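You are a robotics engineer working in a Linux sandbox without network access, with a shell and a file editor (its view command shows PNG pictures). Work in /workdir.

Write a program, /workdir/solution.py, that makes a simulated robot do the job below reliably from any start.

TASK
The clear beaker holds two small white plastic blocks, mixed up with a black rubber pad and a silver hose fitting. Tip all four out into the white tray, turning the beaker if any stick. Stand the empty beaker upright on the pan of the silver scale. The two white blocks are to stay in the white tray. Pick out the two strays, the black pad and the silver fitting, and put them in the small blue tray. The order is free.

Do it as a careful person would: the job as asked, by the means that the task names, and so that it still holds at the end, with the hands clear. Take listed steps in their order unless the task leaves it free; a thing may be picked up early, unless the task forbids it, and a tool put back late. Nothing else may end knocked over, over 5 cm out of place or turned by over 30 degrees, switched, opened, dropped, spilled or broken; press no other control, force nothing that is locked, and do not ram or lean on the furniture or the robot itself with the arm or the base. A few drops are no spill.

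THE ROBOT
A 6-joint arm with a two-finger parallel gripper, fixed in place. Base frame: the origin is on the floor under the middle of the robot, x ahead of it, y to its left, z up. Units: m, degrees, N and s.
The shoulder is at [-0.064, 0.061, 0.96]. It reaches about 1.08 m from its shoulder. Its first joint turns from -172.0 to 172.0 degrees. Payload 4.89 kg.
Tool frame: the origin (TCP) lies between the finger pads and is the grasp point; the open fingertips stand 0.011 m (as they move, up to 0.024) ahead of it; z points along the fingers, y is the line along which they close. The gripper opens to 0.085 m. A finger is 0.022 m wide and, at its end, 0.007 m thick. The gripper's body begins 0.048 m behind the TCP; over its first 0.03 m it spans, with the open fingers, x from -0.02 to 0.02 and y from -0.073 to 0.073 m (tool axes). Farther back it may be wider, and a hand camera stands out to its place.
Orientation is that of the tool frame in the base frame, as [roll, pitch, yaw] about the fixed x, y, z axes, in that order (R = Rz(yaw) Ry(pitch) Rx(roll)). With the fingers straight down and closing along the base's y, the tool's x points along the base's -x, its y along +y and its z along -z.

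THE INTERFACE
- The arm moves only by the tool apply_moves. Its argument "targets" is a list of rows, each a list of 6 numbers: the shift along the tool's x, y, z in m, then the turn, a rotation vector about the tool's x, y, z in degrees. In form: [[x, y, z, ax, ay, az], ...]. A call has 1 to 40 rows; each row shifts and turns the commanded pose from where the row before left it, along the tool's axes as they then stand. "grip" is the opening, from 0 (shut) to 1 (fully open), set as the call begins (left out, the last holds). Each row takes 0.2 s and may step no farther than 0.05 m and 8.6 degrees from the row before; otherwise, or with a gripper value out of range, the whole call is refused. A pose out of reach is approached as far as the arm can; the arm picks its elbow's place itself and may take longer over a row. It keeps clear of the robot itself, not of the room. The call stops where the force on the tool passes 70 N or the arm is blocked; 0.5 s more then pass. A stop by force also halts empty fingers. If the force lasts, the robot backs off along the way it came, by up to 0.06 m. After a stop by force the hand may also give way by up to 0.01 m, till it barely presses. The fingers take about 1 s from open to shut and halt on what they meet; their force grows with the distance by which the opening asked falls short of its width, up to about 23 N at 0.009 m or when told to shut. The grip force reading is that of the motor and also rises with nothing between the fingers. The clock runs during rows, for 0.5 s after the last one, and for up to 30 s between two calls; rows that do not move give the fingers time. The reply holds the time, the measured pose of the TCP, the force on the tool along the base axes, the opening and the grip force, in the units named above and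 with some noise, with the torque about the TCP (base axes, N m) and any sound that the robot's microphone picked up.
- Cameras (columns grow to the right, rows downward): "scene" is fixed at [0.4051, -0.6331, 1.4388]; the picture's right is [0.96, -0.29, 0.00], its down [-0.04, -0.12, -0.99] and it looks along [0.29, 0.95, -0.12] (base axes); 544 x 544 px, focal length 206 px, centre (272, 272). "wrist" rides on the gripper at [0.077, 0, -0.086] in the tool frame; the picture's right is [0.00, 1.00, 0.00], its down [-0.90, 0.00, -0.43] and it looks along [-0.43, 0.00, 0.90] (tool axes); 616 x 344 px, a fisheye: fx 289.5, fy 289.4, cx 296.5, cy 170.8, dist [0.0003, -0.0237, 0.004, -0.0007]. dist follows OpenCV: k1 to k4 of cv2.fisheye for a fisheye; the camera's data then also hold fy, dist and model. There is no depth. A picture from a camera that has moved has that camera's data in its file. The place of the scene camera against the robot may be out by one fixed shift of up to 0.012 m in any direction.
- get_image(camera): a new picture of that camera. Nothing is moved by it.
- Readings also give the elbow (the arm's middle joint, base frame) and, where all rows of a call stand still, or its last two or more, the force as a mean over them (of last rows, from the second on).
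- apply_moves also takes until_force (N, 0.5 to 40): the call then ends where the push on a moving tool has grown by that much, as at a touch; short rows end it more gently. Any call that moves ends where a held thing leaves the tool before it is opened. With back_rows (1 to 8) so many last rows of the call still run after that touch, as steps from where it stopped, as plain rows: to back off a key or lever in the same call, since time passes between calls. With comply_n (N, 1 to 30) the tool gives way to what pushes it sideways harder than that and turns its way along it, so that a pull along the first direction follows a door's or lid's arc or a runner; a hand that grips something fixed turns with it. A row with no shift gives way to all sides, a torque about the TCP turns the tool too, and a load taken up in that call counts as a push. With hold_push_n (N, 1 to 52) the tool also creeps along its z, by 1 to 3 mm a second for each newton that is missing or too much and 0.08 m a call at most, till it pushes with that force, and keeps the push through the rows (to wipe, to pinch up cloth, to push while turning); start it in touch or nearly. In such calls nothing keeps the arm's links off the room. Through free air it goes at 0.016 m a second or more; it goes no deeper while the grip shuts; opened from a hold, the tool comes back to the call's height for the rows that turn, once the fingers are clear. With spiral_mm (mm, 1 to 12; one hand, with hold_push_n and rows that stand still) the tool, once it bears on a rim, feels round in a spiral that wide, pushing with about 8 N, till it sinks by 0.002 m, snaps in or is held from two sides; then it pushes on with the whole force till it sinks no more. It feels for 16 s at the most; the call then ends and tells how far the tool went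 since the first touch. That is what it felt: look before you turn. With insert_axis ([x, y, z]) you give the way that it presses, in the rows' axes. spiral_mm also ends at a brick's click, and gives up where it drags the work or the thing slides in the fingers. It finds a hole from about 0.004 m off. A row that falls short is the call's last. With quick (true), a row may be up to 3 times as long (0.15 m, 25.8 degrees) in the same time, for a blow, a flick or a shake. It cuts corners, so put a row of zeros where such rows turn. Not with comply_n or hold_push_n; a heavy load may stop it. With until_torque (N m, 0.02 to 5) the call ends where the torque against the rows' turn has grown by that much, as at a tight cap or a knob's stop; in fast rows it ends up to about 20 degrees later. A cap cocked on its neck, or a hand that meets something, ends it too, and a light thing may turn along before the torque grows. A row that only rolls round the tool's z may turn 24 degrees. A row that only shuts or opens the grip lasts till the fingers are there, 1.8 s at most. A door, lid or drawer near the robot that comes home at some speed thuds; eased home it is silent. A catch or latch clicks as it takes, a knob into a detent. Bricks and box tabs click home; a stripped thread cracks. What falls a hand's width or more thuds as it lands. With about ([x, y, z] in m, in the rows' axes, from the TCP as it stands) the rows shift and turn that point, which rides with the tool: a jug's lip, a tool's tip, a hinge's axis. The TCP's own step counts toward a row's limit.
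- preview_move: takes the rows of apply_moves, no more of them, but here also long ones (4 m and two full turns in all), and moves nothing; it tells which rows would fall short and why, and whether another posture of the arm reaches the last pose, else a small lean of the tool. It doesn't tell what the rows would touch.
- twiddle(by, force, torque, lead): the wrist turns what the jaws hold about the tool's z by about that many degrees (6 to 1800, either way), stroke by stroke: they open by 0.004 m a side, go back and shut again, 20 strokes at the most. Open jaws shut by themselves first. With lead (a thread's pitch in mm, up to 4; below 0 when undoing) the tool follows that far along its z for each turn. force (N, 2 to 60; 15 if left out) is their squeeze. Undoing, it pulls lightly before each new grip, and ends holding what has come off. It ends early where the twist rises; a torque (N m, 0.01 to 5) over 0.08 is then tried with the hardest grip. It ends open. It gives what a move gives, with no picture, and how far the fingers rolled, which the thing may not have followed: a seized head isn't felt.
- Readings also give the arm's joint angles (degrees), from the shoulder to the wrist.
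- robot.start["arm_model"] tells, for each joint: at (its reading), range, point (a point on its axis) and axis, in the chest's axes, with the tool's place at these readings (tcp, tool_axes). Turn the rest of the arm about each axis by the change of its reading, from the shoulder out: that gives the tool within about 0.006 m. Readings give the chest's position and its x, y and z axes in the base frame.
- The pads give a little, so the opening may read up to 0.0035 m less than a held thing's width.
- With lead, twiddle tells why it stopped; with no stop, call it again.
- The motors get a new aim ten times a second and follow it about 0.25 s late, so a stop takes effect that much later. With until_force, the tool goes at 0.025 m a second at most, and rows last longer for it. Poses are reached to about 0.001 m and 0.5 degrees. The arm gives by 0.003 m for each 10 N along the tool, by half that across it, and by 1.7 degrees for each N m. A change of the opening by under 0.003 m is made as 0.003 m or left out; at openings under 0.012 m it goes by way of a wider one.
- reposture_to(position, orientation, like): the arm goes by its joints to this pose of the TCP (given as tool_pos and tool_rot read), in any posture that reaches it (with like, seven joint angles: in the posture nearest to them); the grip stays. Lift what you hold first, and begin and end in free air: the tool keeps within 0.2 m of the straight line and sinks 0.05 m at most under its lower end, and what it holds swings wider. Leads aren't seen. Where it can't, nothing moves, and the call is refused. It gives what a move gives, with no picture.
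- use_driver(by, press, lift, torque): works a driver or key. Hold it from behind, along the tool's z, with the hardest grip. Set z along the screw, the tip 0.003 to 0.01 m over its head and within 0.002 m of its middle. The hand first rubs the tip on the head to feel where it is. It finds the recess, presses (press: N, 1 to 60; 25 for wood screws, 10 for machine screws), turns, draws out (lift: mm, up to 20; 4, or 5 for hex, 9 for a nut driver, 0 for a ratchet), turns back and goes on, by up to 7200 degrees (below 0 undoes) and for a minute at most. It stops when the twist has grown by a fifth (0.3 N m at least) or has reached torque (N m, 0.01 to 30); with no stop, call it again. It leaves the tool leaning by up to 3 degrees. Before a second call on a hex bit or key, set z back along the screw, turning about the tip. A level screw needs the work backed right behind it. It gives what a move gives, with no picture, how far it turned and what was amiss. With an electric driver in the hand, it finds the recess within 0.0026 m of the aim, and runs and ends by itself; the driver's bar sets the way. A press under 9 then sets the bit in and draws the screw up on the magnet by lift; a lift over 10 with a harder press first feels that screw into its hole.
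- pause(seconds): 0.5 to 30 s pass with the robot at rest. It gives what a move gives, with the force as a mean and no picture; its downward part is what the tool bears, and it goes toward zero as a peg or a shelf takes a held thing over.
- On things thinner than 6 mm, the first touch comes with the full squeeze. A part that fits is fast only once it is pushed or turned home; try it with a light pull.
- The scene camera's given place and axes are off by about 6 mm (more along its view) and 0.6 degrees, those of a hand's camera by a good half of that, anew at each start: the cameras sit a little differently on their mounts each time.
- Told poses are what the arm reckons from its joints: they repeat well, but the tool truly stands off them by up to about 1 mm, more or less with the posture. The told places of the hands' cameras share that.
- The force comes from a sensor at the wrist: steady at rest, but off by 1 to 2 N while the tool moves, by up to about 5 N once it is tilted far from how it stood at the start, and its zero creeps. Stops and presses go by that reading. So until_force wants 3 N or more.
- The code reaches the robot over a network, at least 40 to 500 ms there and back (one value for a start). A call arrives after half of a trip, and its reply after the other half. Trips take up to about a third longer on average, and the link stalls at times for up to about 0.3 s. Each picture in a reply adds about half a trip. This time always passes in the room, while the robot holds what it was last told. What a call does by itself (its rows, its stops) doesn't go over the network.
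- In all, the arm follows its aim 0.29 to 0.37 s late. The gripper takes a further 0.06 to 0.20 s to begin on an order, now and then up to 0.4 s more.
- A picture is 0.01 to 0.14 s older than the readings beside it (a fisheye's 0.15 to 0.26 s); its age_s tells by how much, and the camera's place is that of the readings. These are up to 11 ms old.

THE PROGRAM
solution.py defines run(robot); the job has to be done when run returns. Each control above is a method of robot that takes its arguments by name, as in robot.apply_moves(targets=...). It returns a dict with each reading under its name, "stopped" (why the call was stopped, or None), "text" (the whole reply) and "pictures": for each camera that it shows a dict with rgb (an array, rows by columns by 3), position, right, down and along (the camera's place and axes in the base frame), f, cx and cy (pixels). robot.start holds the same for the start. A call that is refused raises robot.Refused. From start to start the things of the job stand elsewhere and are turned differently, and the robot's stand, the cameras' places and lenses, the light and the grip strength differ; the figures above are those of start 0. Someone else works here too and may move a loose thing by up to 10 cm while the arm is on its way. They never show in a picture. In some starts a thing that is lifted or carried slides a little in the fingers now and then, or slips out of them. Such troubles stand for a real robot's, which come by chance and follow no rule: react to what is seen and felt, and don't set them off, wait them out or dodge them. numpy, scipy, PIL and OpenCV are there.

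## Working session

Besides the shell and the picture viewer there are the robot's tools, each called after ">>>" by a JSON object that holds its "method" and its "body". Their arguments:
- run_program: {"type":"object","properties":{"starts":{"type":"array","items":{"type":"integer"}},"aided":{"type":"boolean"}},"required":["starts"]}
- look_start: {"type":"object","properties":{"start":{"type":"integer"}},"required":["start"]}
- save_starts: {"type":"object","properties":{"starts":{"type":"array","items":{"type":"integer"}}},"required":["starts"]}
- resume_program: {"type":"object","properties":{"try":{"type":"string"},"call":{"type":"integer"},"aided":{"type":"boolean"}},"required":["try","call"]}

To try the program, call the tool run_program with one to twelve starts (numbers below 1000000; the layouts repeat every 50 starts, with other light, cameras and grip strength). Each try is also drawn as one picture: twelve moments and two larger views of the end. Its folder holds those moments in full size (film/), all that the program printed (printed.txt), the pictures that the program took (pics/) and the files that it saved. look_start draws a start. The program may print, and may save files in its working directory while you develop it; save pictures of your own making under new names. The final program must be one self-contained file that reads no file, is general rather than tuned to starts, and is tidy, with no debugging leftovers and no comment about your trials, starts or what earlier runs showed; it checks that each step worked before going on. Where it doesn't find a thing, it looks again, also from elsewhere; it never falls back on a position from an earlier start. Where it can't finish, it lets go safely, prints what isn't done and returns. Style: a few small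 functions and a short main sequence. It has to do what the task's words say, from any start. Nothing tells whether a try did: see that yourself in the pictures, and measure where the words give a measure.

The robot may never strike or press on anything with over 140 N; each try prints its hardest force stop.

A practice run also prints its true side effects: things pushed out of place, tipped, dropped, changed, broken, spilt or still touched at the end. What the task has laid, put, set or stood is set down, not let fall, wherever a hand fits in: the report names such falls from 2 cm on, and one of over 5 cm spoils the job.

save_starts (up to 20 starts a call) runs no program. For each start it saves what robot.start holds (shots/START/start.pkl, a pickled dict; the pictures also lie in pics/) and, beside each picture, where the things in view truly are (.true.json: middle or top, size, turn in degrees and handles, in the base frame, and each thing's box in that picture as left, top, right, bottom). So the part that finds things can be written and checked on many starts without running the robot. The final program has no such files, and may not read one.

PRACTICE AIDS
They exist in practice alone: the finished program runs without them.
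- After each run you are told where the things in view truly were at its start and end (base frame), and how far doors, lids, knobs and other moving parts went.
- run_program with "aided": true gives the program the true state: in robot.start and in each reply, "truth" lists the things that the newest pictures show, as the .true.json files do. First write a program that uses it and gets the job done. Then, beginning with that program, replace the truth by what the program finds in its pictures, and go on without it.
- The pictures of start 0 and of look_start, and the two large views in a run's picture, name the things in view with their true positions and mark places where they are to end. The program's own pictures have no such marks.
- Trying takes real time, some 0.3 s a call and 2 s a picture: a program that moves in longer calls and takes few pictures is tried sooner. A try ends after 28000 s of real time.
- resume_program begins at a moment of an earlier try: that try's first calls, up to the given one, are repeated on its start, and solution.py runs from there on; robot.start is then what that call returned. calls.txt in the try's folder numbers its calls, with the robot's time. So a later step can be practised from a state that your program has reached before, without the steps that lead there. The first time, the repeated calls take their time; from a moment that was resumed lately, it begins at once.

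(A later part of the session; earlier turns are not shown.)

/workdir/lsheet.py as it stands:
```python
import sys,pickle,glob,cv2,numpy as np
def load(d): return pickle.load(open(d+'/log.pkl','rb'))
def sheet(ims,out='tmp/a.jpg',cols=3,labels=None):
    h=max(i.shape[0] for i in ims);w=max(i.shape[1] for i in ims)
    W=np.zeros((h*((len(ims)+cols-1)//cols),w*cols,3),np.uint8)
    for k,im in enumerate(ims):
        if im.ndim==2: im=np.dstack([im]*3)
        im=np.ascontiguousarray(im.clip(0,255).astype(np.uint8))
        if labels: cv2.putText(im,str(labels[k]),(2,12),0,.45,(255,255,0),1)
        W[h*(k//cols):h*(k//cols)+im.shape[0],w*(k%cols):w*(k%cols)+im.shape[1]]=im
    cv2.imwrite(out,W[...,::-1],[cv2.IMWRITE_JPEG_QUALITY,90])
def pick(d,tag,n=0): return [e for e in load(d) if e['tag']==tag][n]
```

```bash
cd /workdir && cat src/c_*.py src/d_*.py
```

```text
# Features of a flattened picture. Those with a direction are complex numbers along the normal;
# where its sign means nothing, the normal is squared.

def shade(rgb):
    return np.log(rgb.mean(2) + 20)


def blueness(rgb):
    return (rgb[..., 2] - rgb[..., 0]) / (rgb[..., 2] + rgb[..., 0] + 30)


def slope(image, cell, faint):
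    image = smooth(image, max(0.8, 0.0007 / cell))
    rise = (cv2.Sobel(image, -1, 1, 0) + 1j * cv2.Sobel(image, -1, 0, 1)) / 8
    return rise / np.hypot(abs(rise), faint)


def lines(image, cell, width):
    """Bright lines up to this wide."""
    image = smooth(image, max(0.5, 0.15 * width / cell))
    thin = cv2.morphologyEx(image, cv2.MORPH_TOPHAT, disc(max(2, width / cell)))
    thin = smooth(thin, max(0.8, 0.3 * width / cell))
    xx, yy, xy = (cv2.Sobel(thin, -1, *order) for order in ((2, 0), (0, 2), (1, 1)))
    normal = yy - xx - 2j * xy
    return normal / (abs(normal) + 1e-6) * thin ** 2 / (thin ** 2 + 0.03 ** 2) * (xx + yy < 0)


def patches(image, cell, width, low, high):
    """Patches up to this wide, from 0 where they stand out by low to 1 where they do by high."""
    image = smooth(image, max(0.6, 0.0005 / cell))
    size = 2 * round(width / cell / 2) + 1
    return np.clip((cv2.morphologyEx(image, cv2.MORPH_TOPHAT, np.ones((size, size))) - low) / (high - low), 0, 1)


FEATURES = {  # name: (power of the normal, function of the picture and its cell size)
    "pale": (0, lambda rgb, cell: (rgb.min(2) > 70) & (np.ptp(rgb, axis=2) < 0.3 * rgb.max(2))),
    "blue": (0, lambda rgb, cell: (blueness(rgb) > 0.18) & (rgb[..., 2] > 100)),
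    "black": (0, lambda rgb, cell: patches(-shade(rgb), cell, 0.024, 0.3, 0.8)),
    "collar": (0, lambda rgb, cell: patches(blueness(rgb), cell, 0.016, 0.1, 0.25)),
    "button": (0, lambda rgb, cell: patches(-shade(rgb), cell, 0.024, 0.05, 0.3)),
    "display": (0, lambda rgb, cell: patches((2 * rgb[..., 1] + 60) / (rgb[..., 0] + rgb[..., 2] + 60), cell, 0.04, 0.02, 0.05)),
    "bright edge": (1, lambda rgb, cell: slope(shade(rgb), cell, 0.005)),
    "dark edge": (1, lambda rgb, cell: slope(-shade(rgb), cell, 0.04)),
    "edge": (2, lambda rgb, cell: slope(shade(rgb), cell, 0.012) ** 2),
    "blue edge": (1, lambda rgb, cell: slope(blueness(rgb), cell, 0.02)),
    "dark line": (2, lambda rgb, cell: lines(-shade(rgb), cell, 0.004)),
    "bright line": (2, lambda rgb, cell: lines(shade(rgb), cell, 0.005)),
}


def outline(length, width, radius, centre=0):
    """Points round a rectangle with rounded corners, and their inward normals."""
    a, b, points, normals = length / 2 - radius, width / 2 - radius, [], []
    for k, corner in enumerate([a + 1j * b, -a + 1j * b, -a - 1j * b, a - 1j * b]):
        arc = cis(90 * (k + np.linspace(0, 1, int(radius / 0.0007) + 1, endpoint=False)))
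        side, out = np.arange(0, 2 * (a, b)[k % 2], 0.001), 1j ** (k + 1)
        points += [corner + radius * arc, corner + out * (radius + 1j * side)]
        normals += [-arc, np.full(len(side), -out)]
    return centre + np.concatenate(points), np.concatenate(normals)


def area(length, width, radius=0, centre=0):
    """Points that fill a rectangle with rounded corners; their normals mean nothing."""
    step = max(0.001, min(length, width) / 16)
    x, y = np.meshgrid(*(np.linspace(step - size, size - step, round(size / step)) / 2 for size in (length, width)))
    inside = np.hypot(np.maximum(abs(x) - length / 2 + radius, 0), np.maximum(abs(y) - width / 2 + radius, 0)) <= radius
    return centre + (x + 1j * y)[inside], np.ones(inside.sum())


# A shape lies at a height over its ground, looks the same again after a turn by its period, and shows
# each of its cues: (feature, points, normals, the mean support that counts as full).
Shape = namedtuple("Shape", "name height period cues body", defaults=[None])
Found = namedtuple("Found", "spot yaw score shape ground", defaults=[BENCH])

BEAKER = Shape("beaker", 0.094, 1, [
    ("dark line", *outline(0.069, 0.069, 0.0345), 1), ("pale", *area(0.069, 0.069, 0.0345), 0.6)])
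WHITE_TRAY = Shape("white tray", 0.035, 180, [
    ("bright line", *outline(0.136, 0.116, 0.008), 1), ("pale", *area(0.136, 0.116), 0.75)])
BLUE_TRAY = Shape("blue tray", 0.012, 180, [
    ("blue edge", *outline(0.06, 0.1, 0.008), 1), ("blue", *area(0.06, 0.1), 0.6)])
SCALE = Shape("scale", 0.018, 360, [
    ("edge", *outline(0.167, 0.217, 0.018), 1), ("pale", *area(0.167, 0.217), 0.75),
    ("display", *area(0.06, 0.024, 0, -0.086j), 0.5), ("button", *area(0.016, 0.016, 0.008, 0.055 - 0.086j), 0.5)])


def evidence(views, features, centre, count, cell, z):
    """Feature maps of a level square round the centre, each point taken from its nearest views."""
    steps = np.arange(-count, count + 1) * cell
    x, y = np.meshgrid(centre.real + steps, centre.imag + steps)
    points = np.dstack([x, y, np.full_like(x, z)])
    sums, weights = dict.fromkeys(features, 0), 1e-9
    for view in views:
        rgb, seen = view.flat(points)
        weight = ndimage.minimum_filter(seen, 5) / np.sum((points - view.origin) ** 2, -1) ** 6
        weights = weights + weight
        for name in features:
            sums[name] = sums[name] + weight * FEATURES[name][1](rgb, cell)
    return x + 1j * y, {name: np.complex64(sums[name] / weights) for name in features}


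def turned(cue, yaw, cell):
    feature, points, normals, full = cue
    return points * cis(yaw) / cell, (normals * cis(yaw)) ** FEATURES[feature][0] / (len(points) * full)


def score_map(maps, shape, yaw, cell, margin):
    score = 1
    for cue in shape.cues:
        offsets, weights = turned(cue, yaw, cell)
        kernel = np.zeros((2 * margin + 1, 2 * margin + 1), np.complex64)
        np.add.at(kernel, (np.int32(offsets.imag + margin + 0.5), np.int32(offsets.real + margin + 0.5)), weights)
        support = sum(cv2.filter2D(part(maps[cue[0]]).copy(), -1, smooth(part(kernel).copy(), 0.6))
                      for part in (np.real, np.imag) if part(kernel).any())
        score = score * np.clip(support, 0, 1)
    return score


def refine(maps, shape, column, row, yaw, cell):
    """The best pose near this one (in cells and degrees), and its score."""
    def misfit(pose):
        score = 1
        for cue in shape.cues:
            offsets, weights = turned(cue, pose[2], cell)
            values = ndimage.map_coordinates(maps[cue[0]], [pose[1] + offsets.imag, pose[0] + offsets.real], order=1)
            score *= np.clip(np.vdot(weights, values).real, 0, 1)
        return -score
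    start = np.array([column, row, yaw], float)
    fit = optimize.minimize(misfit, start, method="Nelder-Mead",
                            options={"initial_simplex": [start, *(start + np.diag([1, 1, 2]))], "xatol": 0.05})
    return *fit.x, -fit.fun


def match(views, shape, centre, radius, cell, ground=BENCH, allowed=lambda spots: True):
    """The likeliest places of a shape within the radius round the centre, the best first."""
    size = max(abs(cue[1]).max() for cue in shape.cues)
    margin = int(size / cell) + 3
    spots, maps = evidence(views, {cue[0] for cue in shape.cues}, centre, int(radius / cell) + margin, cell,
                           ground + shape.height)
    best, yaws, within = np.zeros(spots.shape), np.zeros(spots.shape), (abs(spots - centre) < radius) & allowed(spots)
    for yaw in np.arange(0, shape.period, np.clip(0.4 / size, 3, 12)):
        score = score_map(maps, shape, yaw, cell, margin) * within
        yaws[score > best], best = yaw, np.maximum(best, score)
    peaks = sorted(np.argwhere((best == ndimage.maximum_filter(best, margin)) & (best > 0)), key=lambda p: -best[tuple(p)])
    fits = [refine(maps, shape, column, row, yaws[row, column], cell) for row, column in peaks[:6]]
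    return sorted((Found(spots[0, 0] + cell * complex(x, y), yaw, score, shape, ground) for x, y, yaw, score in fits),
                  key=lambda found: -found.score)


# The small parts, lying and standing. The x of a lying stray runs along its axis.
ROUND = area(0.014, 0.014, 0.007)
FITTING = [
    Shape("fitting", 0.007, 360, [("collar", *area(0.003, 0.012, 0, 0.01), 0.6), ("black", *area(0.01, 0.011, 0, 0.003), 0.8),
                                  ("dark edge", *outline(0.014, 0.0125, 0.001, 0.0045), 1)], area(0.023, 0.016)[0]),
    Shape("fitting", 0.023, 1, [("collar", *area(0.013, 0.013, 0.0065), 1)], area(0.016, 0.016, 0.008)[0])]
PAD = [
    Shape("pad", 0.006, 360, [("black", *area(0.008, 0.013, 0.002), 1), ("dark edge", *outline(0.009, 0.014, 0.002), 1),
                              ("edge", *outline(0.02, 0.004, 0.001, 0.0155), 0.6)],
          np.r_[area(0.01, 0.015, 0.002)[0], area(0.021, 0.004, 0, 0.015)[0]]),
    Shape("pad", 0.009, 1, [("black", *ROUND, 1.1), ("dark edge", *outline(0.014, 0.014, 0.007), 1.2)], area(0.015, 0.015, 0.0075)[0])]
BLOCK = [
    Shape("block", height, 180, [("bright edge", *outline(*size, 0.0005), 1), ("pale", *area(*size), 1)], area(*size)[0])
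    for height, size in ((0.010, (0.018, 0.016)), (0.017, (0.017, 0.010)))]
INSIDE = 0.066 + 0.056j


def footprint(part):
    return part.spot + part.shape.body * cis(part.yaw)


def box_distance(points, half):
    """How far points lie outside a box round the origin; below 0 inside it."""
    x, y = abs(points.real) - half.real, abs(points.imag) - half.imag
    return np.hypot(np.maximum(x, 0), np.maximum(y, 0)) + np.minimum(np.maximum(x, y), 0)


def room_in(tray, points):
    return -box_distance((points - tray.spot) / cis(tray.yaw), INSIDE)


def parts_in(view, tray):
    """The fitting, the pad and the blocks, as far as they show in the white tray."""
    parts = []
    for shapes, count, least in ((FITTING, 1, 0.35), (PAD, 1, 0.4), (BLOCK, 2, 0.55)):
        found = [f for shape in shapes for f in match([view], shape, tray.spot, 0.085, 0.0006, TRAY_FLOOR,
                                                      lambda spots: room_in(tray, spots) > 0.002)]
        for part in sorted(found, key=lambda f: -f.score):
            free = all(abs(footprint(other) - part.spot).min() > 0.002 for other in parts)
            if count and part.score > least and free and room_in(tray, footprint(part)).min() > -0.004:
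                parts.append(part)
                count -= 1
    return parts


def covered_in(view, tray):
    """The square millimetres of the blue tray's floor that something covers."""
    spots = tray.spot + np.add.outer(np.arange(-44, 45) * 1j, np.arange(-24, 25)) * 0.001 * cis(tray.yaw)
    rgb = view.flat(np.dstack([spots.real, spots.imag, np.full(spots.shape, TRAY_FLOOR + 0.005)]))[0]
    covered = (blueness(rgb) < 0.6 * np.median(blueness(rgb))) | (rgb[..., 2] < 0.45 * np.median(rgb[..., 2]))
    return spots[ndimage.binary_opening(covered)]


# ---------------------------------------------------------------- choosing a grip or a shove

FINGER = 0.012 + 0.011j  # its thickness above the very tip, and half its width
Grip = namedtuple("Grip", "merit part spot angle width opening")
Shove = namedtuple("Shove", "merit spot angle length")


def obstacles_for(part, parts, tray):
    walls = tray.spot + outline(2 * INSIDE.real + 0.002, 2 * INSIDE.imag + 0.002, 0.004)[0] * cis(tray.yaw)
    return np.concatenate([walls, *(footprint(other) for other in parts if other is not part)])


def grips(part, obstacles):
    """Ways to pinch a part from above; the merit is about the room that the fingers have."""
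    body = footprint(part) - part.spot
    for angle in part.yaw + np.arange(0, 180, 6):
        own, others = body / cis(angle), (obstacles - part.spot) / cis(angle)
        skew = abs(np.sin(np.radians(2 * (angle - part.yaw)))) if part.shape.period > 1 else 0
        for aside in np.linspace(-0.012, 0.012, 17):
            between, held = (own.real[abs(own.imag - aside) < reach] for reach in (0.0125, 0.005))
            if not len(held) or np.ptp(held) < max(0.011, 0.9 * np.ptp(between)):
                continue
            middle, width = complex((between.min() + between.max()) / 2, aside), np.ptp(between)
            for gap in (0.002, 0.003, 0.0045):
                room = box_distance(others - middle, FINGER + width / 2 + gap).min()
                merit = min(room, gap) + 0.1 * min(room, 0.01) - 0.1 * abs(aside) - 0.15 * (width - 0.014) - 0.002 * skew
                yield Grip(merit, part, part.spot + middle * cis(angle), angle, width, width + 2 * gap)


def elbow_room(part, parts, tray):
    """Roughly, the room that the open fingers would have on both sides of a part."""
    others = (obstacles_for(part, parts, tray) - part.spot) / cis(part.yaw)
    angles = [90] if part.shape.period > 1 else range(0, 180, 30)
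    return max(box_distance(others / cis(angle), FINGER + 0.011).min() for angle in angles)


def after_shove(parts, shove):
    """Where the parts would lie if each went straight ahead of what pushes it."""
    fronts, moved = [FINGER.imag + shove.length + 1j * np.array([-FINGER.real, FINGER.real])], []
    for part in sorted(parts, key=lambda p: (p.spot / cis(shove.angle)).real):
        body = (footprint(part) - shove.spot) / cis(shove.angle)
        way = max([0] + [front.real.max() - body.real.min() for front in fronts if body.real.max() > 0
                         and min(front.imag.max() - body.imag.min(), body.imag.max() - front.imag.min()) > 0.001])
        fronts += [body + way] if way else []
        moved.append(part._replace(spot=part.spot + way * cis(shove.angle)))
    return moved


def shoves(parts, tray, names):
    """Ways to push parts with the shut fingertips; the merit is the room that a stray has afterwards."""
    for part, angle, aside in product(parts, range(0, 360, 15), (-0.014, -0.007, 0, 0.007, 0.014)):
        back = ((footprint(part) - part.spot) / cis(angle)).real.min()
        spot = part.spot + complex(back - FINGER.imag - 0.003, aside) * cis(angle)
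        if box_distance((obstacles_for(None, parts, tray) - spot) / cis(angle + 90), FINGER).min() < 0.002:
            continue
        for length in (0.02, 0.035):
            moved = after_shove(parts, Shove(0, spot, angle, length))
            path = [spot + length * cis(angle) + FINGER.real * cis(angle + corner) * 2 ** 0.5 for corner in (-45, 45)]
            inside = room_in(tray, np.concatenate([path, [spot], *(footprint(p) for p in moved if p not in parts)])).min()
            if inside > 0.002:
                rooms = [min(elbow_room(p, moved, tray), 0.006) for p in moved if p.shape.name in names]
                merit = max(rooms) + 0.3 * min(rooms) + 0.1 * min(inside, 0.025) - 0.1 * abs(aside) - 0.03 * length
                yield Shove(merit, spot, angle, length)
```

```bash
cd /workdir && cat src/e_*.py src/f_*.py
```

```text
# ---------------------------------------------------------------- finding things

# A viewpoint: the camera's height over the thing, the tool's roll and least lean, how far the thing is
# to the side, and the angle between the fingers and the line of sight.
Viewpoint = namedtuple("Viewpoint", "height roll lean aside aim", defaults=(0, 0, 0, 18))
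SURE = 0.45


class Eye:
    """Looks with the hand camera and keeps where the things were last seen."""

    def __init__(self, arm):
        self.arm, self.places = arm, {}
        self.shift = self.clear = self.last = self.earlier = None

    def view(self):
        picture, clear = self.arm.picture(), self.clear.copy()
        if self.arm.width < OPEN - 0.005:
            clear[185:] = False
        if self.arm.has_beaker:
            clear[:, round(picture["cx"]) - 100:round(picture["cx"]) + 100] = False
        return View(picture, self.shift, clear)

    def sweep(self, bearings):
        """Pictures of the room in front of the robot, from high up."""
        arm, pictures = self.arm, []
        arm.grip(OPEN)
        for bearing in sorted(bearings, reverse=bool(arm.bearing(arm.pose.spot) > np.mean(bearings))):
            arm.travel(Pose(arm.column + 0.45 * cis(bearing), BENCH + 0.4, bearing, 5), BENCH + 0.3)
            pictures.append(arm.picture())
        if self.shift is None:
            self.shift, self.clear = calibrate(pictures, *arm.measured())
        return [View(picture, self.shift, self.clear) for picture in pictures]

    def look(self, spot, z, viewpoint):
        def pose(lean):
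            heading = self.arm.bearing(spot) + (10 if viewpoint.roll else 0)
            ahead = viewpoint.height * np.tan(np.radians(lean + viewpoint.aim * np.cos(np.radians(viewpoint.roll))))
            camera = spot + (1j * viewpoint.aside - ahead) * cis(heading)
            return placing(CAMERA, Pose(camera, z + viewpoint.height, heading, lean, viewpoint.roll))
        self.arm.travel(self.arm.least_lean(map(pose, range(viewpoint.lean, 56, 5))))
        return self.view()

    def locate(self, shape, viewpoints):
        """Where a thing is now: looks where it was, then from the other viewpoints, and follows it if it has moved."""
        for viewpoint in viewpoints:
            for _ in range(3):
                guess, ground = self.places[shape.name].spot, self.places[shape.name].ground
                self.last = self.look(guess, ground + shape.height, viewpoint)
                found = match([self.last], shape, guess, 0.13, 0.0015, ground)
                if not found or found[0].score < SURE * 0.6:
                    break
                self.places[shape.name] = found[0]
                if abs(found[0].spot - guess) < 0.025:
                    if found[0].score > SURE:
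                        return found[0]
                    break
        del self.places[shape.name]
        raise Trouble(f"the {shape.name} is not where it was")

    def confirms(self, guess):
        self.places[guess.shape.name] = guess
        try:
            return self.locate(guess.shape, [Viewpoint(0.3)])
        except Trouble:
            return None

    def survey(self):
        """Finds the things whose place isn't known in a sweep, and makes sure of each from close by."""
        for bearings in (range(-75, 76, 25), range(-88, 89, 25)):
            wanted = [shape for shape in (BLUE_TRAY, SCALE, WHITE_TRAY, BEAKER) if shape.name not in self.places]
            views = self.sweep(bearings) if wanted else []
            self.earlier = self.earlier or views
            missing = [shape.name for shape in wanted
                       if not any(map(self.confirms, match(views, shape, self.arm.column, 1.1, 0.003)[:3]))]
        if missing:
            raise Trouble(f"the {' and the '.join(missing)} did not show")


# ---------------------------------------------------------------- the beaker

SLANT = 55  # the tool's lean while it holds the beaker upright
OVER_BEAKER = [Viewpoint(0.16), Viewpoint(0.25), Viewpoint(0.25, aside=0.1)]

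# The way of the pouring lip: the beaker's tilt, how far the lip is past the tray's middle, its height over the bench.
LIP_DOWN = [(55, 0.018, 0.15), (80, 0.018, 0.065), (90, 0.018, 0.042)]
LIP_BACK = [(100, 0.018, 0.028), (112, 0.018, 0.012), (122, 0.004, 0.012), (135, -0.022, 0.022)]
LIP_SHAKE = [(150, -0.02, 0.04), (140, -0.02, 0.04)] * 3
LIP_UP = [(135, -0.022, 0.05), (105, 0, 0.085), (80, 0, 0.11), (55, 0, 0.16)]


def on_beaker(point, height):
    """A point of the held beaker in the tool frame; it is given from the middle of the base, x away from the hand."""
    return frame(Pose(0j, 0, 0, SLANT))[1].inv().apply([point.real + 0.004, point.imag, height - 0.066])


def beaker_at(arm, spot, z):
    """The pose that holds the beaker upright there, turned aside as far as the elbow needs."""
    for heading in arm.bearing(spot) - np.arange(15, 101, 5):
        if arm.radius(spot - 0.248 * cis(heading)) > 0.335:
            break
    return placing(on_beaker(0, 0), Pose(spot, z, heading, SLANT))


def past_beaker(arm, eye, shape):
    """Locates a thing beside the held beaker, first from the side that the arm comes from."""
    side = np.sign(arm.bearing(arm.pose.spot) - arm.bearing(eye.places[shape.name].spot)) or 1
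    return eye.locate(shape, [Viewpoint(0.3, aside=0.22 * side), Viewpoint(0.3, aside=-0.22 * side)])


def check_hold(arm, eye):
    """Makes sure that the dark edge of the beaker's base shows where it should."""
    view, (position, turn) = eye.view(), arm.measured()
    heights = np.arange(-0.007, 0.0111, 0.0005)
    arcs = [turn.apply([on_beaker(point, z) for point in 0.0335 * cis(np.linspace(135, 225, 25))]) for z in heights]
    light = shade(view.flat(position + np.array(arcs))[0])
    depth = np.percentile(np.minimum(light[:-8], light[8:]) - light[4:-4], 65, axis=1).max()
    if depth < 0.3:
        raise Trouble("the beaker has slid in the fingers")
    return float(depth)


def shows_through_beaker(arm, eye, thing):
    """Whether a thing under the held beaker is still in place; the glass shrinks it toward the sides."""
    picture = arm.picture()
    rows, columns = np.indices(picture["rgb"].shape[:2], np.float32)
    columns -= picture["cx"]
    rgb = cv2.remap(picture["rgb"], picture["cx"] + columns / (1 + (columns / 175) ** 2), rows, cv2.INTER_LINEAR)
    found = match([View({**picture, "rgb": rgb}, eye.shift, eye.clear)], thing.shape, thing.spot, 0.05, 0.0015)
    return bool(found) and found[0].score > 0.3 and abs(found[0].spot - thing.spot) < 0.01


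def take_beaker(arm, eye):
    arm.grip(OPEN)
    beaker = eye.locate(BEAKER, OVER_BEAKER)
    hold = beaker_at(arm, beaker.spot, beaker.ground)
    before = placing((0, 0, 0.05), hold)
    arm.go(Pose(beaker.spot - 0.05 * cis(hold.heading), beaker.ground + 0.135, hold.heading, 30), before)
    if not arm.feel(hold, pace=0.12):
        arm.go(before)
        raise Trouble("a finger touched something beside the beaker")
    arm.grip(0)
    if not 0.06 < arm.width < 0.076:
        arm.grip(OPEN)
        raise Trouble("the fingers missed the beaker")
    arm.go(raised(hold, 0.085), pace=0.5)
    check_hold(arm, eye)


def stand_beaker(arm, eye, spot, ground):
    """Lowers the beaker till it touches, however it has slid in the fingers, and lets go."""
    down = beaker_at(arm, spot, ground)
    arm.travel(raised(down, 0.06), BENCH + (0.23 if abs(arm.pose.spot - spot) > 0.1 else 0))
    if arm.feel(raised(down, -0.028), pace=0.08):
        raise Trouble("the beaker did not touch down")
    arm.grip(OPEN)
    eye.places["beaker"] = eye.places["beaker"]._replace(spot=spot, ground=ground)
    back = placing((0, 0, 0.06), arm.pose)
    arm.go(back, raised(back, 0.08)._replace(lean=30))


def plan_pour(arm, eye, spot, stages, lift):
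    """The poses of each stage, with the hand as nearly along the bench as the arm allows."""
    along_bench = wrap(eye.places["scale"].yaw - arm.bearing(spot))
    for heading in arm.bearing(spot) + np.clip(along_bench, -90, -60) - np.array([*range(0, 70, 7), -7, -14]):
        plan = [[placing(on_beaker(0.035, 0.095), Pose(spot + past * cis(heading), BENCH + z + lift, heading, SLANT - tilt))
                 for tilt, past, z in stage] for stage in stages]
        if arm.reaches([raised(pose, 0, 0.02 * cis(arm.bearing(spot))) for pose in sum(plan, [])]) and arm.reaches(sum(plan, [])):
            return plan
    raise Trouble("the white tray is out of reach")


def pour(arm, eye, shake=False):
    """Tips the beaker over its far lip and draws that back along the white tray's floor, so that nothing bounces."""
    if not arm.has_beaker:
        take_beaker(arm, eye)
    for _ in range(2):
        tray = past_beaker(arm, eye, WHITE_TRAY)
        down, back, out = plan_pour(arm, eye, tray.spot, [LIP_DOWN, LIP_BACK, LIP_SHAKE * shake + LIP_UP], 0.026 * shake)
        arm.travel(down[0], BENCH + 0.2)
        if shows_through_beaker(arm, eye, tray):
            break
    check_hold(arm, eye)
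    arm.go(*down, pace=0.6)
    arm.go(*back, pace=0.06)
    arm.go(*out)


def pan_of(scale):
    return scale.spot + 0.017j * cis(scale.yaw)


def is_on_pan(eye):
    pan = pan_of(eye.locate(SCALE, [Viewpoint(0.3), Viewpoint(0.3, aside=0.1)]))
    return abs(eye.locate(BEAKER, OVER_BEAKER).spot - pan) < 0.03


def weigh(arm, eye):
    if not arm.has_beaker:
        if is_on_pan(eye):
            return
        take_beaker(arm, eye)
    stand_beaker(arm, eye, pan_of(past_beaker(arm, eye, SCALE)), PAN)
    if not is_on_pan(eye):
        raise Trouble("the beaker is off the middle of the pan")
```

```bash
cd /workdir && cat src/g_*.py src/h_*.py harness.py
```

```text
# ---------------------------------------------------------------- the strays

TIP = 0.0235  # how far the nearly shut fingertips stand ahead of the TCP
OVERHEAD = [Viewpoint(0.18, 180, 20), Viewpoint(0.24, 180, 25), Viewpoint(0.32)]
OVER_BLUE = [Viewpoint(0.17, 180, 20, aim=10), Viewpoint(0.28, 180, 20, aim=10)]
STRAYS = {"fitting": FITTING, "pad": PAD}


def look_into_tray(arm, eye, expected):
    """The white tray and the parts in it; looks from elsewhere too if fewer show than expected."""
    arm.grip(OPEN)
    sights = []
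    for first in range(len(OVERHEAD)):
        tray = eye.locate(WHITE_TRAY, OVERHEAD[first:])
        sights.append((tray, parts_in(eye.last, tray)))
        if len(sights[-1][1]) >= expected:
            break
    return max(sights, key=lambda sight: len(sight[1]))


def find_lost(eye, names):
    """A stray on the bench round the two trays, at a spot that was bare earlier."""
    white, blue = (eye.places[name].spot for name in ("white tray", "blue tray"))
    for spot in np.linspace(white, blue, int(abs(blue - white) / 0.1) + 2):
        view = eye.look(spot, BENCH, OVERHEAD[1])
        found = [f for name in names for shape in STRAYS[name] for f in match([view], shape, spot, 0.14, 0.0008)]
        for part in sorted(found, key=lambda f: -f.score):
            maps = evidence(eye.earlier, ["black", "blue"], part.spot, 12, 0.002, BENCH)[1]
            if part.score > 0.5 and max(values.real.max() for values in maps.values()) < 0.5:
                return part
    raise Trouble(f"the {' and the '.join(names)} did not show")


def pointing_down(arm, eye, spot, angle, height):
    """The fingertips at a height over the spot, closing along the angle, the camera toward the bench's free front."""
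    heading = arm.bearing(spot)
    away = heading + np.clip(wrap(eye.places["scale"].yaw + 90 - heading), -60, 60)
    roll = heading - away + wrap(away - angle - 90, 180)
    return arm.least_lean(placing((0, 0, TIP), Pose(spot, height, heading, lean, roll)) for lean in range(0, 31, 3))


def lower(arm, pose, opening, tray):
    """Brings the fingers down; they pass the rim a little toward the tray's middle, so as not to land on it."""
    inward = 0.003 * cis(np.angle(tray.spot - pose.spot, deg=True))
    arm.travel(raised(pose, 0.05, inward), BENCH + 0.13)
    arm.grip(opening)
    arm.go(raised(pose, 0.034, inward), pace=0.5)
    arm.feel(raised(pose, 0.021, inward), raised(pose, 0.017), pose)
    if arm.pose.z > pose.z + 0.004:
        raise Trouble("the fingers did not get down between the parts")


def shove_apart(arm, eye, shove, tray):
    low = pointing_down(arm, eye, shove.spot, shove.angle + 90, TRAY_FLOOR + 0.003)
    lower(arm, low, 0, tray)
    arm.feel(raised(arm.pose, 0, shove.length * cis(shove.angle)), pace=0.1)
    arm.go(raised(arm.pose, 0, -0.003 * cis(shove.angle)), raised(arm.pose, 0.05, -0.003 * cis(shove.angle)), pace=0.5)


def pick(arm, eye, grip, tray):
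    low = pointing_down(arm, eye, grip.spot, grip.angle, grip.part.ground + 0.002)
    lower(arm, low, grip.opening, tray)
    arm.grip(0)
    if not 0.006 < arm.width < grip.width + 0.0035:
        arm.grip(arm.width + 0.006)
        raise Trouble("the fingers did not close on a stray alone")
    arm.go(raised(low, 0.043), pace=0.4)
    return low


def set_down(arm, low):
    arm.travel(raised(low, 0.035))
    arm.feel(low)
    arm.grip(arm.width + 0.012)
    arm.go(placing((0, 0, 0.05), arm.pose), pace=0.5)
    arm.grip(OPEN)


def move_to_blue(arm, eye, grip, tray):
    """Sets the stray down in a free half of the blue tray, or back where it lay if that tray doesn't show."""
    taken = pick(arm, eye, grip, tray)
    position, turn = frame(taken)
    middle = footprint(grip.part).mean()
    held = turn.inv().apply([middle.real, middle.imag, grip.part.ground + 0.007] - position)
    try:
        blue = eye.locate(BLUE_TRAY, OVER_BLUE)
    except Trouble:
        if arm.width > 0.003:
            set_down(arm, taken)
        raise
    covered = covered_in(eye.last, blue)
    spot = min(blue.spot + np.array([-0.021j, 0.021j]) * cis(blue.yaw),
               key=lambda s: max(np.sum(abs(covered - s) < 0.022), 30) - arm.radius(s))
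    set_down(arm, arm.least_lean(placing(held, Pose(spot, TRAY_FLOOR + 0.008 + 0.00012 * lean, arm.bearing(spot) + 10, lean, 180))
                                 for lean in range(20, 56, 5)))


def next_move(arm, eye, left, stuck):
    """The best grip on a stray that is left, or a shove where the fingers lack room; and the white tray."""
    tray, parts = look_into_tray(arm, eye, 2 + len(left))
    strays = [part for part in parts if part.shape.name in left]
    choices = [grip for part in strays or [find_lost(eye, left)] for grip in grips(part, obstacles_for(part, parts, tray))]
    best = max(choices, key=lambda grip: grip.merit)
    if strays and (stuck or best.merit < 0.001):
        best = max(shoves(parts, tray, left), key=lambda shove: shove.merit, default=best)
    return best, tray


def sort_strays(arm, eye, left):
    """A stray counts as moved once more of the blue tray's floor is covered than before."""
    stuck = False
    for _ in range(8):
        if not left:
            return
        move, tray = next_move(arm, eye, left, stuck)
        try:
            (shove_apart if isinstance(move, Shove) else move_to_blue)(arm, eye, move, tray)
            stuck = False
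        except Trouble as trouble:
            print(trouble)
            stuck = not stuck and arm.pose.z < BENCH + 0.06
            let_go(arm, eye)
        if isinstance(move, Grip) and not stuck:
            eye.survey()
            blue = eye.locate(BLUE_TRAY, OVER_BLUE)
            covered = len(covered_in(eye.last, blue))
            if covered > eye.covered + 60:
                left.remove(move.part.shape.name)
                eye.covered = covered
    if left:
        raise Trouble(f"the {' and the '.join(left)} could not be moved")


# ---------------------------------------------------------------- the job

def let_go(arm, eye):
    """Stands a held beaker back where it was taken, and lifts the open hand clear."""
    if arm.has_beaker:
        arm.go(raised(arm.pose, 0.03))
        stand_beaker(arm, eye, eye.places["beaker"].spot, eye.places["beaker"].ground)
    arm.go(raised(arm.pose, 0.08))
    arm.grip(OPEN)


def persist(step, arm, eye, *args):
    for tries_left in (3, 2, 1, 0):
        try:
            eye.survey()
            return step(arm, eye, *args)
        except Trouble as trouble:
            print(trouble)
            let_go(arm, eye)
            if not tries_left:
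                raise


def pour_rest(arm, eye):
    if len(look_into_tray(arm, eye, 4)[1]) < 4:
        persist(pour, arm, eye, True)
        persist(weigh, arm, eye)


def check_blocks(arm, eye):
    names = [part.shape.name for part in look_into_tray(arm, eye, 2)[1]]
    if names != ["block", "block"]:
        raise Trouble(f"the white tray shows {names}")


def run(robot):
    arm = Arm(robot)
    eye = Eye(arm)
    eye.covered = 0
    steps = [("tip the beaker out", pour),
             ("stand it on the scale", weigh),
             ("get all four parts into the white tray", pour_rest),
             ("move the strays to the blue tray", sort_strays, set(STRAYS)),
             ("leave just the two blocks in the white tray", check_blocks),
             ("leave the beaker on the pan", weigh)]
    try:
        while steps:
            persist(steps[0][1], arm, eye, *steps[0][2:])
            steps.pop(0)
        arm.go(raised(arm.pose, 0.1))
    except (Trouble, robot.Refused) as trouble:
        print(f"Stopped, because {trouble}. Not done:", "; ".join(step[0] for step in steps))


# ======== dev harness (not part of the final program)
import pickle, sys, traceback
LOG=[];EV=[]
NAMES={'beaker':'lab beaker','white tray':'weighing tray','blue tray':'spacer tray','scale':'bench scale pan','pad':'spare clamp pad','fitting':'hose fitting','block':'guide block'}
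TRUE={}
def chain():
    f=sys._getframe(2);o=[]
    while f and f.f_code.co_name!='run':
        n=f.f_code.co_name
        if n[0] not in '<_': o.append(n)
        f=f.f_back
    return '/'.join(o[::-1])
def _note(r):
    for k,n in NAMES.items():
        for t in r.get('truth',[]):
            if t['name']==n and (k=='scale' or 'centre' in t):
                p=t.get('centre',t.get('top'));s=complex(p[0],p[1])
                if k=='scale': s-=.017j*cis(t['yaw'])
                TRUE[k]=(s,t['yaw'])
class _Robot:
    def __init__(s,r): s.r=r;s.start=r.start;s.Refused=r.Refused;s.last=r.start;s.n=0;_note(r.start)
    def apply_moves(s,**k):
        r=s.last=s.r.apply_moves(**k);s.n+=1
        EV.append(dict(kind='move',n=s.n,at=chain(),rows=len(k['targets']),opt={a:b for a,b in k.items() if a!='targets'},text=r['text'] if r['stopped'] or 'sound' in r['text'] else '',
            **{a:r[a] for a in('t','stopped','tool_pos','tool_rot','width','ft_force','joint angles')}))
        return r
    def get_image(s,camera):
        r=s.r.get_image(camera=camera);_note(r);s.n+=1;at=chain()
        LOG.append(dict(tag='fan' if 'sweep' in at else at,n=s.n,pic=r['pictures'][camera],truth=r.get('truth',[]),p=np.array(s.last['tool_pos']),
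            R=Rotation.from_euler('xyz',s.last['tool_rot'],degrees=True).as_matrix(),width=s.last['width'],t=s.last['t']))
        return r
    def __getattr__(s,a): return getattr(s.r,a)
def _spy(name):
    f=globals()[name]
    def _g(*a,**k):
        e=dict(kind=name,at=chain(),pic=len(LOG)-1,args=[x for x in a if isinstance(x,(Grip,Shove,Found,float,int,complex,str))]);EV.append(e)
        try: e['out']=out=f(*a,**k)
        except Trouble as t: e['out']='Trouble '+str(t);raise
        return out
    globals()[name]=_g
_match=match
def match(views,shape,centre,radius,*a,**k):
    out=_match(views,shape,centre,radius,*a,**k)
    if shape.name in('beaker','white tray','blue tray','scale'):
        T=TRUE.get(shape.name);e=dict(kind='match',name=shape.name,at=chain(),pic=len(LOG)-1,nviews=len(views),out=[f[:3] for f in out],true=T,centre=centre,args=a[:2]);EV.append(e)
        if ASSIST and T and (not out or abs(out[0].spot-T[0])>(.03 if len(views)>1 else .008) or (len(views)==1 and out[0].score<SURE)):
            e['assisted']=True;out=[Found(*T,.9,shape,a[1] if len(a)>1 else BENCH)]+out
    return out
for _n in('parts_in','pick','shove_apart','drag_free','set_down','take_beaker','pour','stand_beaker','calibrate','check_hold','shows_through_beaker','find_lost','covered_in','plan_pour','is_on_pan'):
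    if _n in globals(): _spy(_n)
_run=run
def run(robot):
    try: _run(_Robot(robot))
    except Exception: traceback.print_exc(file=sys.stdout)
    finally:
        def plain(x):
            if isinstance(x,Found): return ('Found',*x[:3],x.shape.name,x.shape.height)
            if isinstance(x,Grip): return ('Grip',x.merit,plain(x.part),*x[2:])
            if isinstance(x,Shove): return ('Shove',*x)
            if isinstance(x,dict): return {k:plain(v) for k,v in x.items()}
            if isinstance(x,(list,tuple)): return [plain(v) for v in x]
            return x
        pickle.dump(LOG,open('log.pkl','wb'));pickle.dump(plain(EV),open('ev.pkl','wb'))
```

```bash
cd /workdir && cat t_sim.py t_sim2.py; cat dev.py ev.py; cat t_land.py
```

```text
from ev import *
import glob,collections
rng=np.random.default_rng(0)
C=[]
for d in sorted(glob.glob('runs/0(08|10)_*'.replace('(08|10)','[01][80]'))):
    E=events(d);P=[e for e in E if e['kind']=='parts_in'][:1]
    if not P or len(P[0]['out'])<4: continue
    parts=[F(x) for x in P[0]['out']];tray=F([x for x in P[0]['args'] if isa(x,'Found')][0])
    pp=[x for x in E if x['kind']=='plan_pour']
    h=pp[0]['out'][0][0][2] if pp else np.angle(tray.spot-.06,deg=True)-105
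    C.append((.033 if pp else .014,[p._replace(spot=(p.spot-tray.spot)/cis(h),yaw=p.yaw-h) for p in parts]))
STEM=Shape('pad',.006,360,[],area(.012,.004,0,.014)[0])
def best(p,parts,tray,stem):
    ob=obstacles_for(p,parts,tray);m=max(g.merit for g in grips(p,ob))
    if stem and p.shape.name=='pad':
        if p.shape.period>1:
            for x in (.019,.024): m=max(m,min(.003,box_distance((ob-p.spot-x*cis(p.yaw))/cis(p.yaw+90),FINGER+.006).min()))
        else:
            ob=obstacles_for(p,[q for q in parts if q.shape.height>.015],tray)
            m=max(m,max(min(.003,box_distance((ob-p.spot)/cis(a)-1j*s,FINGER+.006).min()) for a in range(0,180,10) for s in(-.007,0,.007)))
    return m
def solve(parts,tray,stem,blocks,shove):
    n=0
    for _ in range(6):
        st=[p for p in parts if p.shape.name!='block']
        if not st: return n
        m=[best(p,parts,tray,stem) for p in st]
        if max(m)>.001: p=st[int(np.argmax(m))];parts=[q for q in parts if q is not p];continue
        n+=1
        if blocks:
            b=[p for p in parts if p.shape.name=='block' and min(abs(p.spot-s.spot) for s in st)<.045 and best(p,parts,tray,0)>.0]
            if b: parts=[q for q in parts if q is not b[0]];continue
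        if shove:
            s=max(shoves(parts,tray,{'pad','fitting'}),key=lambda s:s.merit,default=None)
            if s:
                mv=after_shove(parts,s)
                if max(best(p,mv,tray,stem) for p in mv if p.shape.name!='block')>.001: parts=mv;continue
        return -1
    return -1
R=collections.defaultdict(list)
for back,parts in C:
    for k in range(8):
        tray=Found(0j,rng.uniform(0,180),1,WHITE_TRAY);sh=-back+complex(*rng.normal(0,.006,2))
        ps=[p._replace(spot=p.spot+sh) for p in parts]
        if min(room_in(tray,footprint(p)).min() for p in ps)<0: continue
        for key in ((0,0,0),(1,0,0),(0,1,0),(0,0,1),(1,1,0),(0,1,1),(1,1,1)): R[key].append(solve(ps,tray,*key))
for k,v in R.items(): print('stem,blocks,shove',k,len(v),'solved %.2f'%np.mean(np.array(v)>=0))
from ev import *
import glob,collections
rng=np.random.default_rng(0)
C=[]
for d in sorted(glob.glob('runs/0(08|10)_*'.replace('(08|10)','[01][80]'))):
    E=events(d);P=[e for e in E if e['kind']=='parts_in'][:1]
    if not P or len(P[0]['out'])<4: continue
    parts=[F(x) for x in P[0]['out']];tray=F([x for x in P[0]['args'] if isa(x,'Found')][0])
    pp=[x for x in E if x['kind']=='plan_pour']
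    h=pp[0]['out'][0][0][2] if pp else np.angle(tray.spot-.06,deg=True)-105
    C.append((.033 if pp else .014,[p._replace(spot=(p.spot-tray.spot)/cis(h),yaw=p.yaw-h) for p in parts]))
STEM=Shape('pad',.006,360,[],area(.012,.004,0,.014)[0])
def best(p,parts,tray,stem):
    ob=obstacles_for(p,parts,tray);m=max(g.merit for g in grips(p,ob))
    if stem and p.shape.name=='pad':
        if p.shape.period>1:
            for x in (.019,.024): m=max(m,min(.003,box_distance((ob-p.spot-x*cis(p.yaw))/cis(p.yaw+90),FINGER+.006).min()))
        else:
            ob=obstacles_for(p,[q for q in parts if q.shape.height>.015],tray)
            m=max(m,max(min(.003,box_distance((ob-p.spot)/cis(a)-1j*s,FINGER+.006).min()) for a in range(0,180,10) for s in(-.007,0,.007)))
    return m
def solve(parts,tray,stem,blocks,shove):
    n=0
    for _ in range(6):
        st=[p for p in parts if p.shape.name!='block']
        if not st: return n
        m=[best(p,parts,tray,stem) for p in st]
        if max(m)>.001: p=st[int(np.argmax(m))];parts=[q for q in parts if q is not p];continue
        n+=1
        if blocks:
            b=[p for p in parts if p.shape.name=='block' and min(abs(p.spot-s.spot) for s in st)<.045 and best(p,parts,tray,0)>.0]
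            if b: parts=[q for q in parts if q is not b[0]];continue
        if shove:
            s=max(shoves(parts,tray,{'pad','fitting'}),key=lambda s:s.merit,default=None)
            if s:
                mv=after_shove(parts,s)
                if max(best(p,mv,tray,stem) for p in mv if p.shape.name!='block')>.001: parts=mv;continue
        FAIL.append((tray,parts));return -1
    return -1
FAIL=[]
R=collections.defaultdict(list)
for back,parts in C:
    for k in range(16):
        tray=Found(0j,rng.uniform(0,180),1,WHITE_TRAY);sh=-back+complex(*rng.normal(0,.006,2))
        ps=[p._replace(spot=p.spot+sh) for p in parts]
        if min(room_in(tray,footprint(p)).min() for p in ps)<0: continue
        for key in ((0,1,1),): R[key].append(solve(ps,tray,*key))
for k,v in R.items(): print('stem,blocks,shove',k,len(v),'solved %.2f'%np.mean(np.array(v)>=0))

def sketch(tray,parts):
    im=np.full((240,280,3),255,np.uint8);px=lambda p:np.int32(np.c_[(p/cis(tray.yaw)).real*2000+140,(p/cis(tray.yaw)).imag*2000+120])
    cv2.rectangle(im,(8,8),(272,232),(0,0,0),1)
    for p in parts:
        for q in px(footprint(p)): cv2.circle(im,tuple(int(x) for x in q),1,{'fitting':(0,0,255),'pad':(255,0,0),'block':(0,160,0)}[p.shape.name],-1)
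    return im
sheet([sketch(*f) for f in FAIL[:20]],'tmp/a.jpg',5)
import glob,sys,time,pickle
for f in sorted(glob.glob('/workdir/src/[a-z]_*.py')): exec(compile(open(f).read(),f,'exec'))
from lsheet import *
np.set_printoptions(precision=1,suppress=True,linewidth=170)
NAMES={'beaker':'lab beaker','white tray':'weighing tray','blue tray':'spacer tray','scale':'bench scale pan','pad':'spare clamp pad','fitting':'hose fitting','block':'guide block'}
def truths(e,k):
    out=[]
    for t in e['truth']:
        if t['name']==NAMES[k] and (k=='scale' or 'centre' in t):
            p=t.get('centre',t.get('top'));s=complex(p[0],p[1])
            if k=='scale': s-=.017j*cis(t['yaw'])
            out.append((s,t['yaw'],p[2],t.get('tilt')))
    return out
def truth(L,k):
    for e in L:
        t=truths(e,k)
        if t: return t[0]
def calib(L):
    fan=[e for e in L if e['tag'] in('fan','start')]
    w=fan[-1]['pic'];A=np.array([w['right'],w['down'],w['along']])
    R=A.T@np.array([[0,1,0],[-.9027,0,-.4302],[-.4302,0,.9027]]);p=w['position']-R@[.0768,0,-.0859]
    return calibrate([e['pic'] for e in fan],p,Rotation.from_matrix(R))
def draw_parts(v,tray,parts,gs=(),cell=.0004,half=.08,z=.811):
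    n=int(half/cell);st=np.arange(-n,n+1)*cell
    S=tray.spot+(st[None]+1j*st[:,None])*cis(tray.yaw)
    im=np.ascontiguousarray(v.flat(np.dstack([S.real,S.imag,np.full(S.shape,z)]))[0].astype(np.uint8))
    def px(p):
        q=(np.atleast_1d(p)-tray.spot)/cis(tray.yaw)/cell;return np.int32(np.c_[q.real+n,q.imag+n].round())
    for p in parts:
        col={'fitting':(0,0,255),'pad':(255,0,0),'block':(0,160,0)}[p.shape.name]
        cv2.polylines(im,[cv2.convexHull(px(footprint(p)))],True,col,1)
        cv2.putText(im,f'{p.score:.2f}',tuple(int(x) for x in px(p.spot)[0]+[15,-15]),0,.4,col,1)
    for g in gs:
        if isinstance(g,Shove):
            cv2.polylines(im,[px(g.spot+cis(g.angle)*np.array([.011+.012j,-.011+.012j,-.011-.012j,.011-.012j,.011,.011+g.length,.011]))],True,(255,128,0),1);continue
        for s in(-1,1):
            c=g.spot+cis(g.angle)*(s*(g.opening/2+np.array([0,.012,.012,0]))+.011j*np.array([1,1,-1,-1]))
            cv2.polylines(im,[px(c)],True,(200,0,200),1)
        cv2.putText(im,f'{g.merit*1000:.1f}',tuple(int(x) for x in px(g.spot)[0]+[-30,40]),0,.45,(200,0,200),1)
    return im
from dev import *
def events(d): return pickle.load(open(d+'/ev.pkl','rb'))
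def F(x):
    sh=[s for s in FITTING+PAD+BLOCK+[BEAKER,WHITE_TRAY,BLUE_TRAY,SCALE] if s.name==x[4] and s.height==x[5]][0]
    return Found(*x[1:4],sh)
def isa(x,k): return isinstance(x,(list,tuple)) and len(x) and isinstance(x[0],str) and x[0]==k
def story(d,full=False):
    E=events(d);[e.update(i=i) for i,e in enumerate(E)];print('\n==',d)
    for e in E:
        k=e['kind']
        if k=='move':
            if e['stopped'] or full and e['opt']: print(f"   #{e['n']} t{e['t']:.0f} {e['at']} {e['opt']} z{e['tool_pos'][2]:.4f} w{e['width']*1000:.1f} f{np.array(e['ft_force'])} {(e['stopped'] or '')[:60]}")
        elif k=='match':
            T=e['true'];o=e['out']
            if full or e.get('assisted'): print(f"   match {e['name']} pic{e['pic']} {'ASSIST' if e.get('assisted') else ''}",[(round(float(x[2]),2),round(abs(x[0]-T[0])*1000) if T else None) for x in o[:2]])
        elif k=='parts_in':
            print(f"\n  parts pic{e['pic']}",' '.join(f"{x[4]}{x[5]*1000:.0f}:{x[3]:.2f}" for x in e.get('out',[])),end=';')
        elif k!='calibrate':
            g=[f"{x[2][4]} merit{x[1]*1000:.1f} w{x[5]*1000:.0f} o{x[6]*1000:.0f}" for x in e['args'] if isa(x,'Grip')]
            g+=[f"merit{x[1]*1000:.1f} l{x[4]*1000:.0f}" for x in e['args'] if isa(x,'Shove')]
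            o=e.get('out')
            if not isinstance(o,str):
                if k=='covered_in': o=len(o)
                if k=='plan_pour': o=round(o[0][0][2]-np.angle(o[0][0][0]-.06,deg=True))
                if k=='check_hold': o=round(o,2)
                if k=='pick': o=[round(m['width']*1000,1) for m in E[e['i']:] if m['kind']=='move' and m['opt'].get('grip')==0][0]
            if o is not None or g or full: print(' ',k,*g,'' if o is None else o,end=';' if not full else '\n')
def trays(d,which=None):
    E=events(d);L=load(d);cal=[e for e in E if e['kind']=='calibrate'][0]['out'];ims=[];lab=[]
    for i,e in enumerate(E):
        if e['kind']=='parts_in':
            nxt=[x for x in E[i+1:] if x['kind'] in('pick','drag_free','shove_apart','parts_in')][:1]
            gs=[(Grip if isa(x,'Grip') else Shove)(*x[1:]) for n in nxt for x in n['args'] if isa(x,'Grip') or isa(x,'Shove')]
            tray=F([x for x in e['args'] if isa(x,'Found')][0])
            ims.append(draw_parts(View(L[e['pic']]['pic'],*cal),tray,[F(x) for x in e['out']],gs,cell=.0005))
            lab.append(f"{d.split('start')[-1]} p{e['pic']} "+(f"{nxt[0]['kind']} {nxt[0].get('out')}"[:22] if nxt and nxt[0]['kind']!='parts_in' else ''))
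    return ims[:which],lab[:which]
if __name__=='__main__':
    ims=[];lab=[]
    for d in sys.argv[2:]:
        story(d,'f' in sys.argv[1])
        if 'p' in sys.argv[1]:
            a,b=trays(d);ims+=a;lab+=b
    if ims: sheet(ims,'tmp/a.jpg',5,lab)
from ev import *
ims=[];lab=[]
for d in sys.argv[1:]:
    E=events(d);L=load(d)
    P=[e for e in E if e['kind']=='parts_in'][:1]
    if not P: continue
    e=L[P[0]['pic']];T=truths(e,'white tray')[0];tray=Found(T[0],T[1],1,WHITE_TRAY);T0=truth(L,'white tray')
    hd=[x for x in E if x['kind']=='plan_pour'][0]['out'][0][0][2];h=cis(hd)
    o=f"{d[5:]} off{hd-np.angle(T[0]-.06,deg=True):.0f} dir{wrap(hd-T[1],180):.0f} tray{abs(T[0]-T0[0])*1000:.0f}"
    for k in('fitting','pad','block'):
        for t in truths(e,k):
            q=(t[0]-T[0])/h*1000;o+=f" {k[0]}({q.real:.0f},{q.imag:.0f})w{room_in(tray,np.array(t[0]))*1000:.0f}z{(t[2]-.804)*1000:.0f}"
    print(o)
    a,b=trays(d,1);q=h/cis(F([x for x in P[0]['args'] if isa(x,'Found')][0]).yaw)*36
    cv2.arrowedLine(a[0],(160,160),(int(160+q.real),int(160+q.imag)),(255,255,0),1);ims+=a;lab+=b
sheet(ims,'tmp/a.jpg',4,lab)
```

```bash
cd /workdir && grep -n "def drag_free" -A28 tmp/src_008/g_*.py; grep -n "def best_slide" -A25 tmp/src_008/*.py; ls runs | head -50; df -h . | tail -1
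```

```text
38:def drag_free(arm, eye, part, parts, tray):
39-    """Lays the shut fingertips on a part that has no room round it, and slides it to free floor."""
40-    way = best_slide(part, obstacles_for(part, parts, tray), tray)
41-    spot, limit = (part.spot - tray.spot) / cis(tray.yaw), INSIDE - (0.011 + 0.014j)
42-    spot = complex(np.clip(spot.real, -limit.real, limit.real), np.clip(spot.imag, -limit.imag, limit.imag))
43-    if lower(arm, pointing_down(arm, eye, tray.spot + spot * cis(tray.yaw), tray.yaw, TRAY_FLOOR + 0.003), 0) > 0:
44-        arm.follow(arm.path([arm.pose._replace(spot=arm.pose.spot + way)], 0.06), hold_push_n=3)
45-    arm.go(raised(arm.pose, 0.05))
46-
47-
48-def count_in_blue(view, tray):
49-    """The area of the blue tray's floor that is covered by something."""
50-    spots = tray.spot + np.add.outer(np.arange(-0.044, 0.0441, 0.001) * 1j, np.arange(-0.024, 0.0241, 0.001)) * cis(tray.yaw)
51-    rgb = view.flat(np.dstack([spots.real, spots.imag, np.full(spots.shape, TRAY_FLOOR + 0.005)]))[0]
52-    covered = (blueness(rgb) < 0.6 * np.median(blueness(rgb))) | (rgb[..., 2] < 0.45 * np.median(rgb[..., 2]))
53-    return ndimage.binary_opening(covered).sum() * 1e-6
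54-
55-
56-def deliver(arm, eye, slot):
57-    tray = eye.locate(BLUE_TRAY, OVER_BLUE)
58-    covered = count_in_blue(eye.last, tray)
59-    along = 1j * cis(tray.yaw)
60-    spot = tray.spot + slot * along * np.sign((along / cis(arm.bearing(tray.spot))).real)
61-
62-    def pose(lean):
63-        z = TRAY_FLOOR + 0.0015 + (cis(-lean) * (0.0085 + 0.011j)).real
64-        return placing((0, 0, TIP - 0.0085), Pose(spot, z, arm.bearing(spot) + 10, lean, 180))
65-    low = arm.least_lean(map(pose, range(20, 56, 5)))
66-    arm.go(raised(low, 0.035))
tmp/src_008/d_parts.py:75:def best_slide(part, obstacles, tray):
tmp/src_008/d_parts.py-76-    """The shift that leaves most room for the fingers, rather along the part's axis and clear of the others."""
tmp/src_008/d_parts.py-77-    def room(way, half):
tmp/src_008/d_parts.py-78-        return box_distance((obstacles - part.spot - way) / cis(part.yaw), half).min()
tmp/src_008/d_parts.py-79-
tmp/src_008/d_parts.py-80-    def worth(way):
tmp/src_008/d_parts.py-81-        rolling = abs((way / abs(way) / cis(part.yaw)).imag) if part.shape.period > 1 else 0
tmp/src_008/d_parts.py-82-        scraping = min(0, *(room(share * way, 0.011 + 0.007j) for share in (0.3, 0.6)))
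tmp/src_008/d_parts.py-83-        outside = min(0, room_in(tray, footprint(part) + way).min() - 0.006)
tmp/src_008/d_parts.py-84-        return min(room(way, 0.012 + 0.019j), 0.007) + 0.4 * scraping + 5 * outside - 0.005 * rolling - 0.04 * abs(way)
tmp/src_008/d_parts.py-85-    return max(np.outer([0.015, 0.025, 0.035, 0.05], cis(part.yaw + np.arange(0, 360, 15))).ravel(), key=worth)
002_start1
004_start1
005_start20
006_start0
006_start13
006_start16
006_start2
006_start20
006_start22
006_start3
006_start4
007_start0
007_start20
008_start1
008_start13
008_start16
008_start22
008_start24
008_start30
008_start36
008_start5
008_start7
008_start9
009_start22
010_start10
010_start11
010_start12
010_start13
010_start14
010_start22
010_start6
010_start8
011_start14
012_start14
/dev/vda        252G  2.5G   79G   3% /
```

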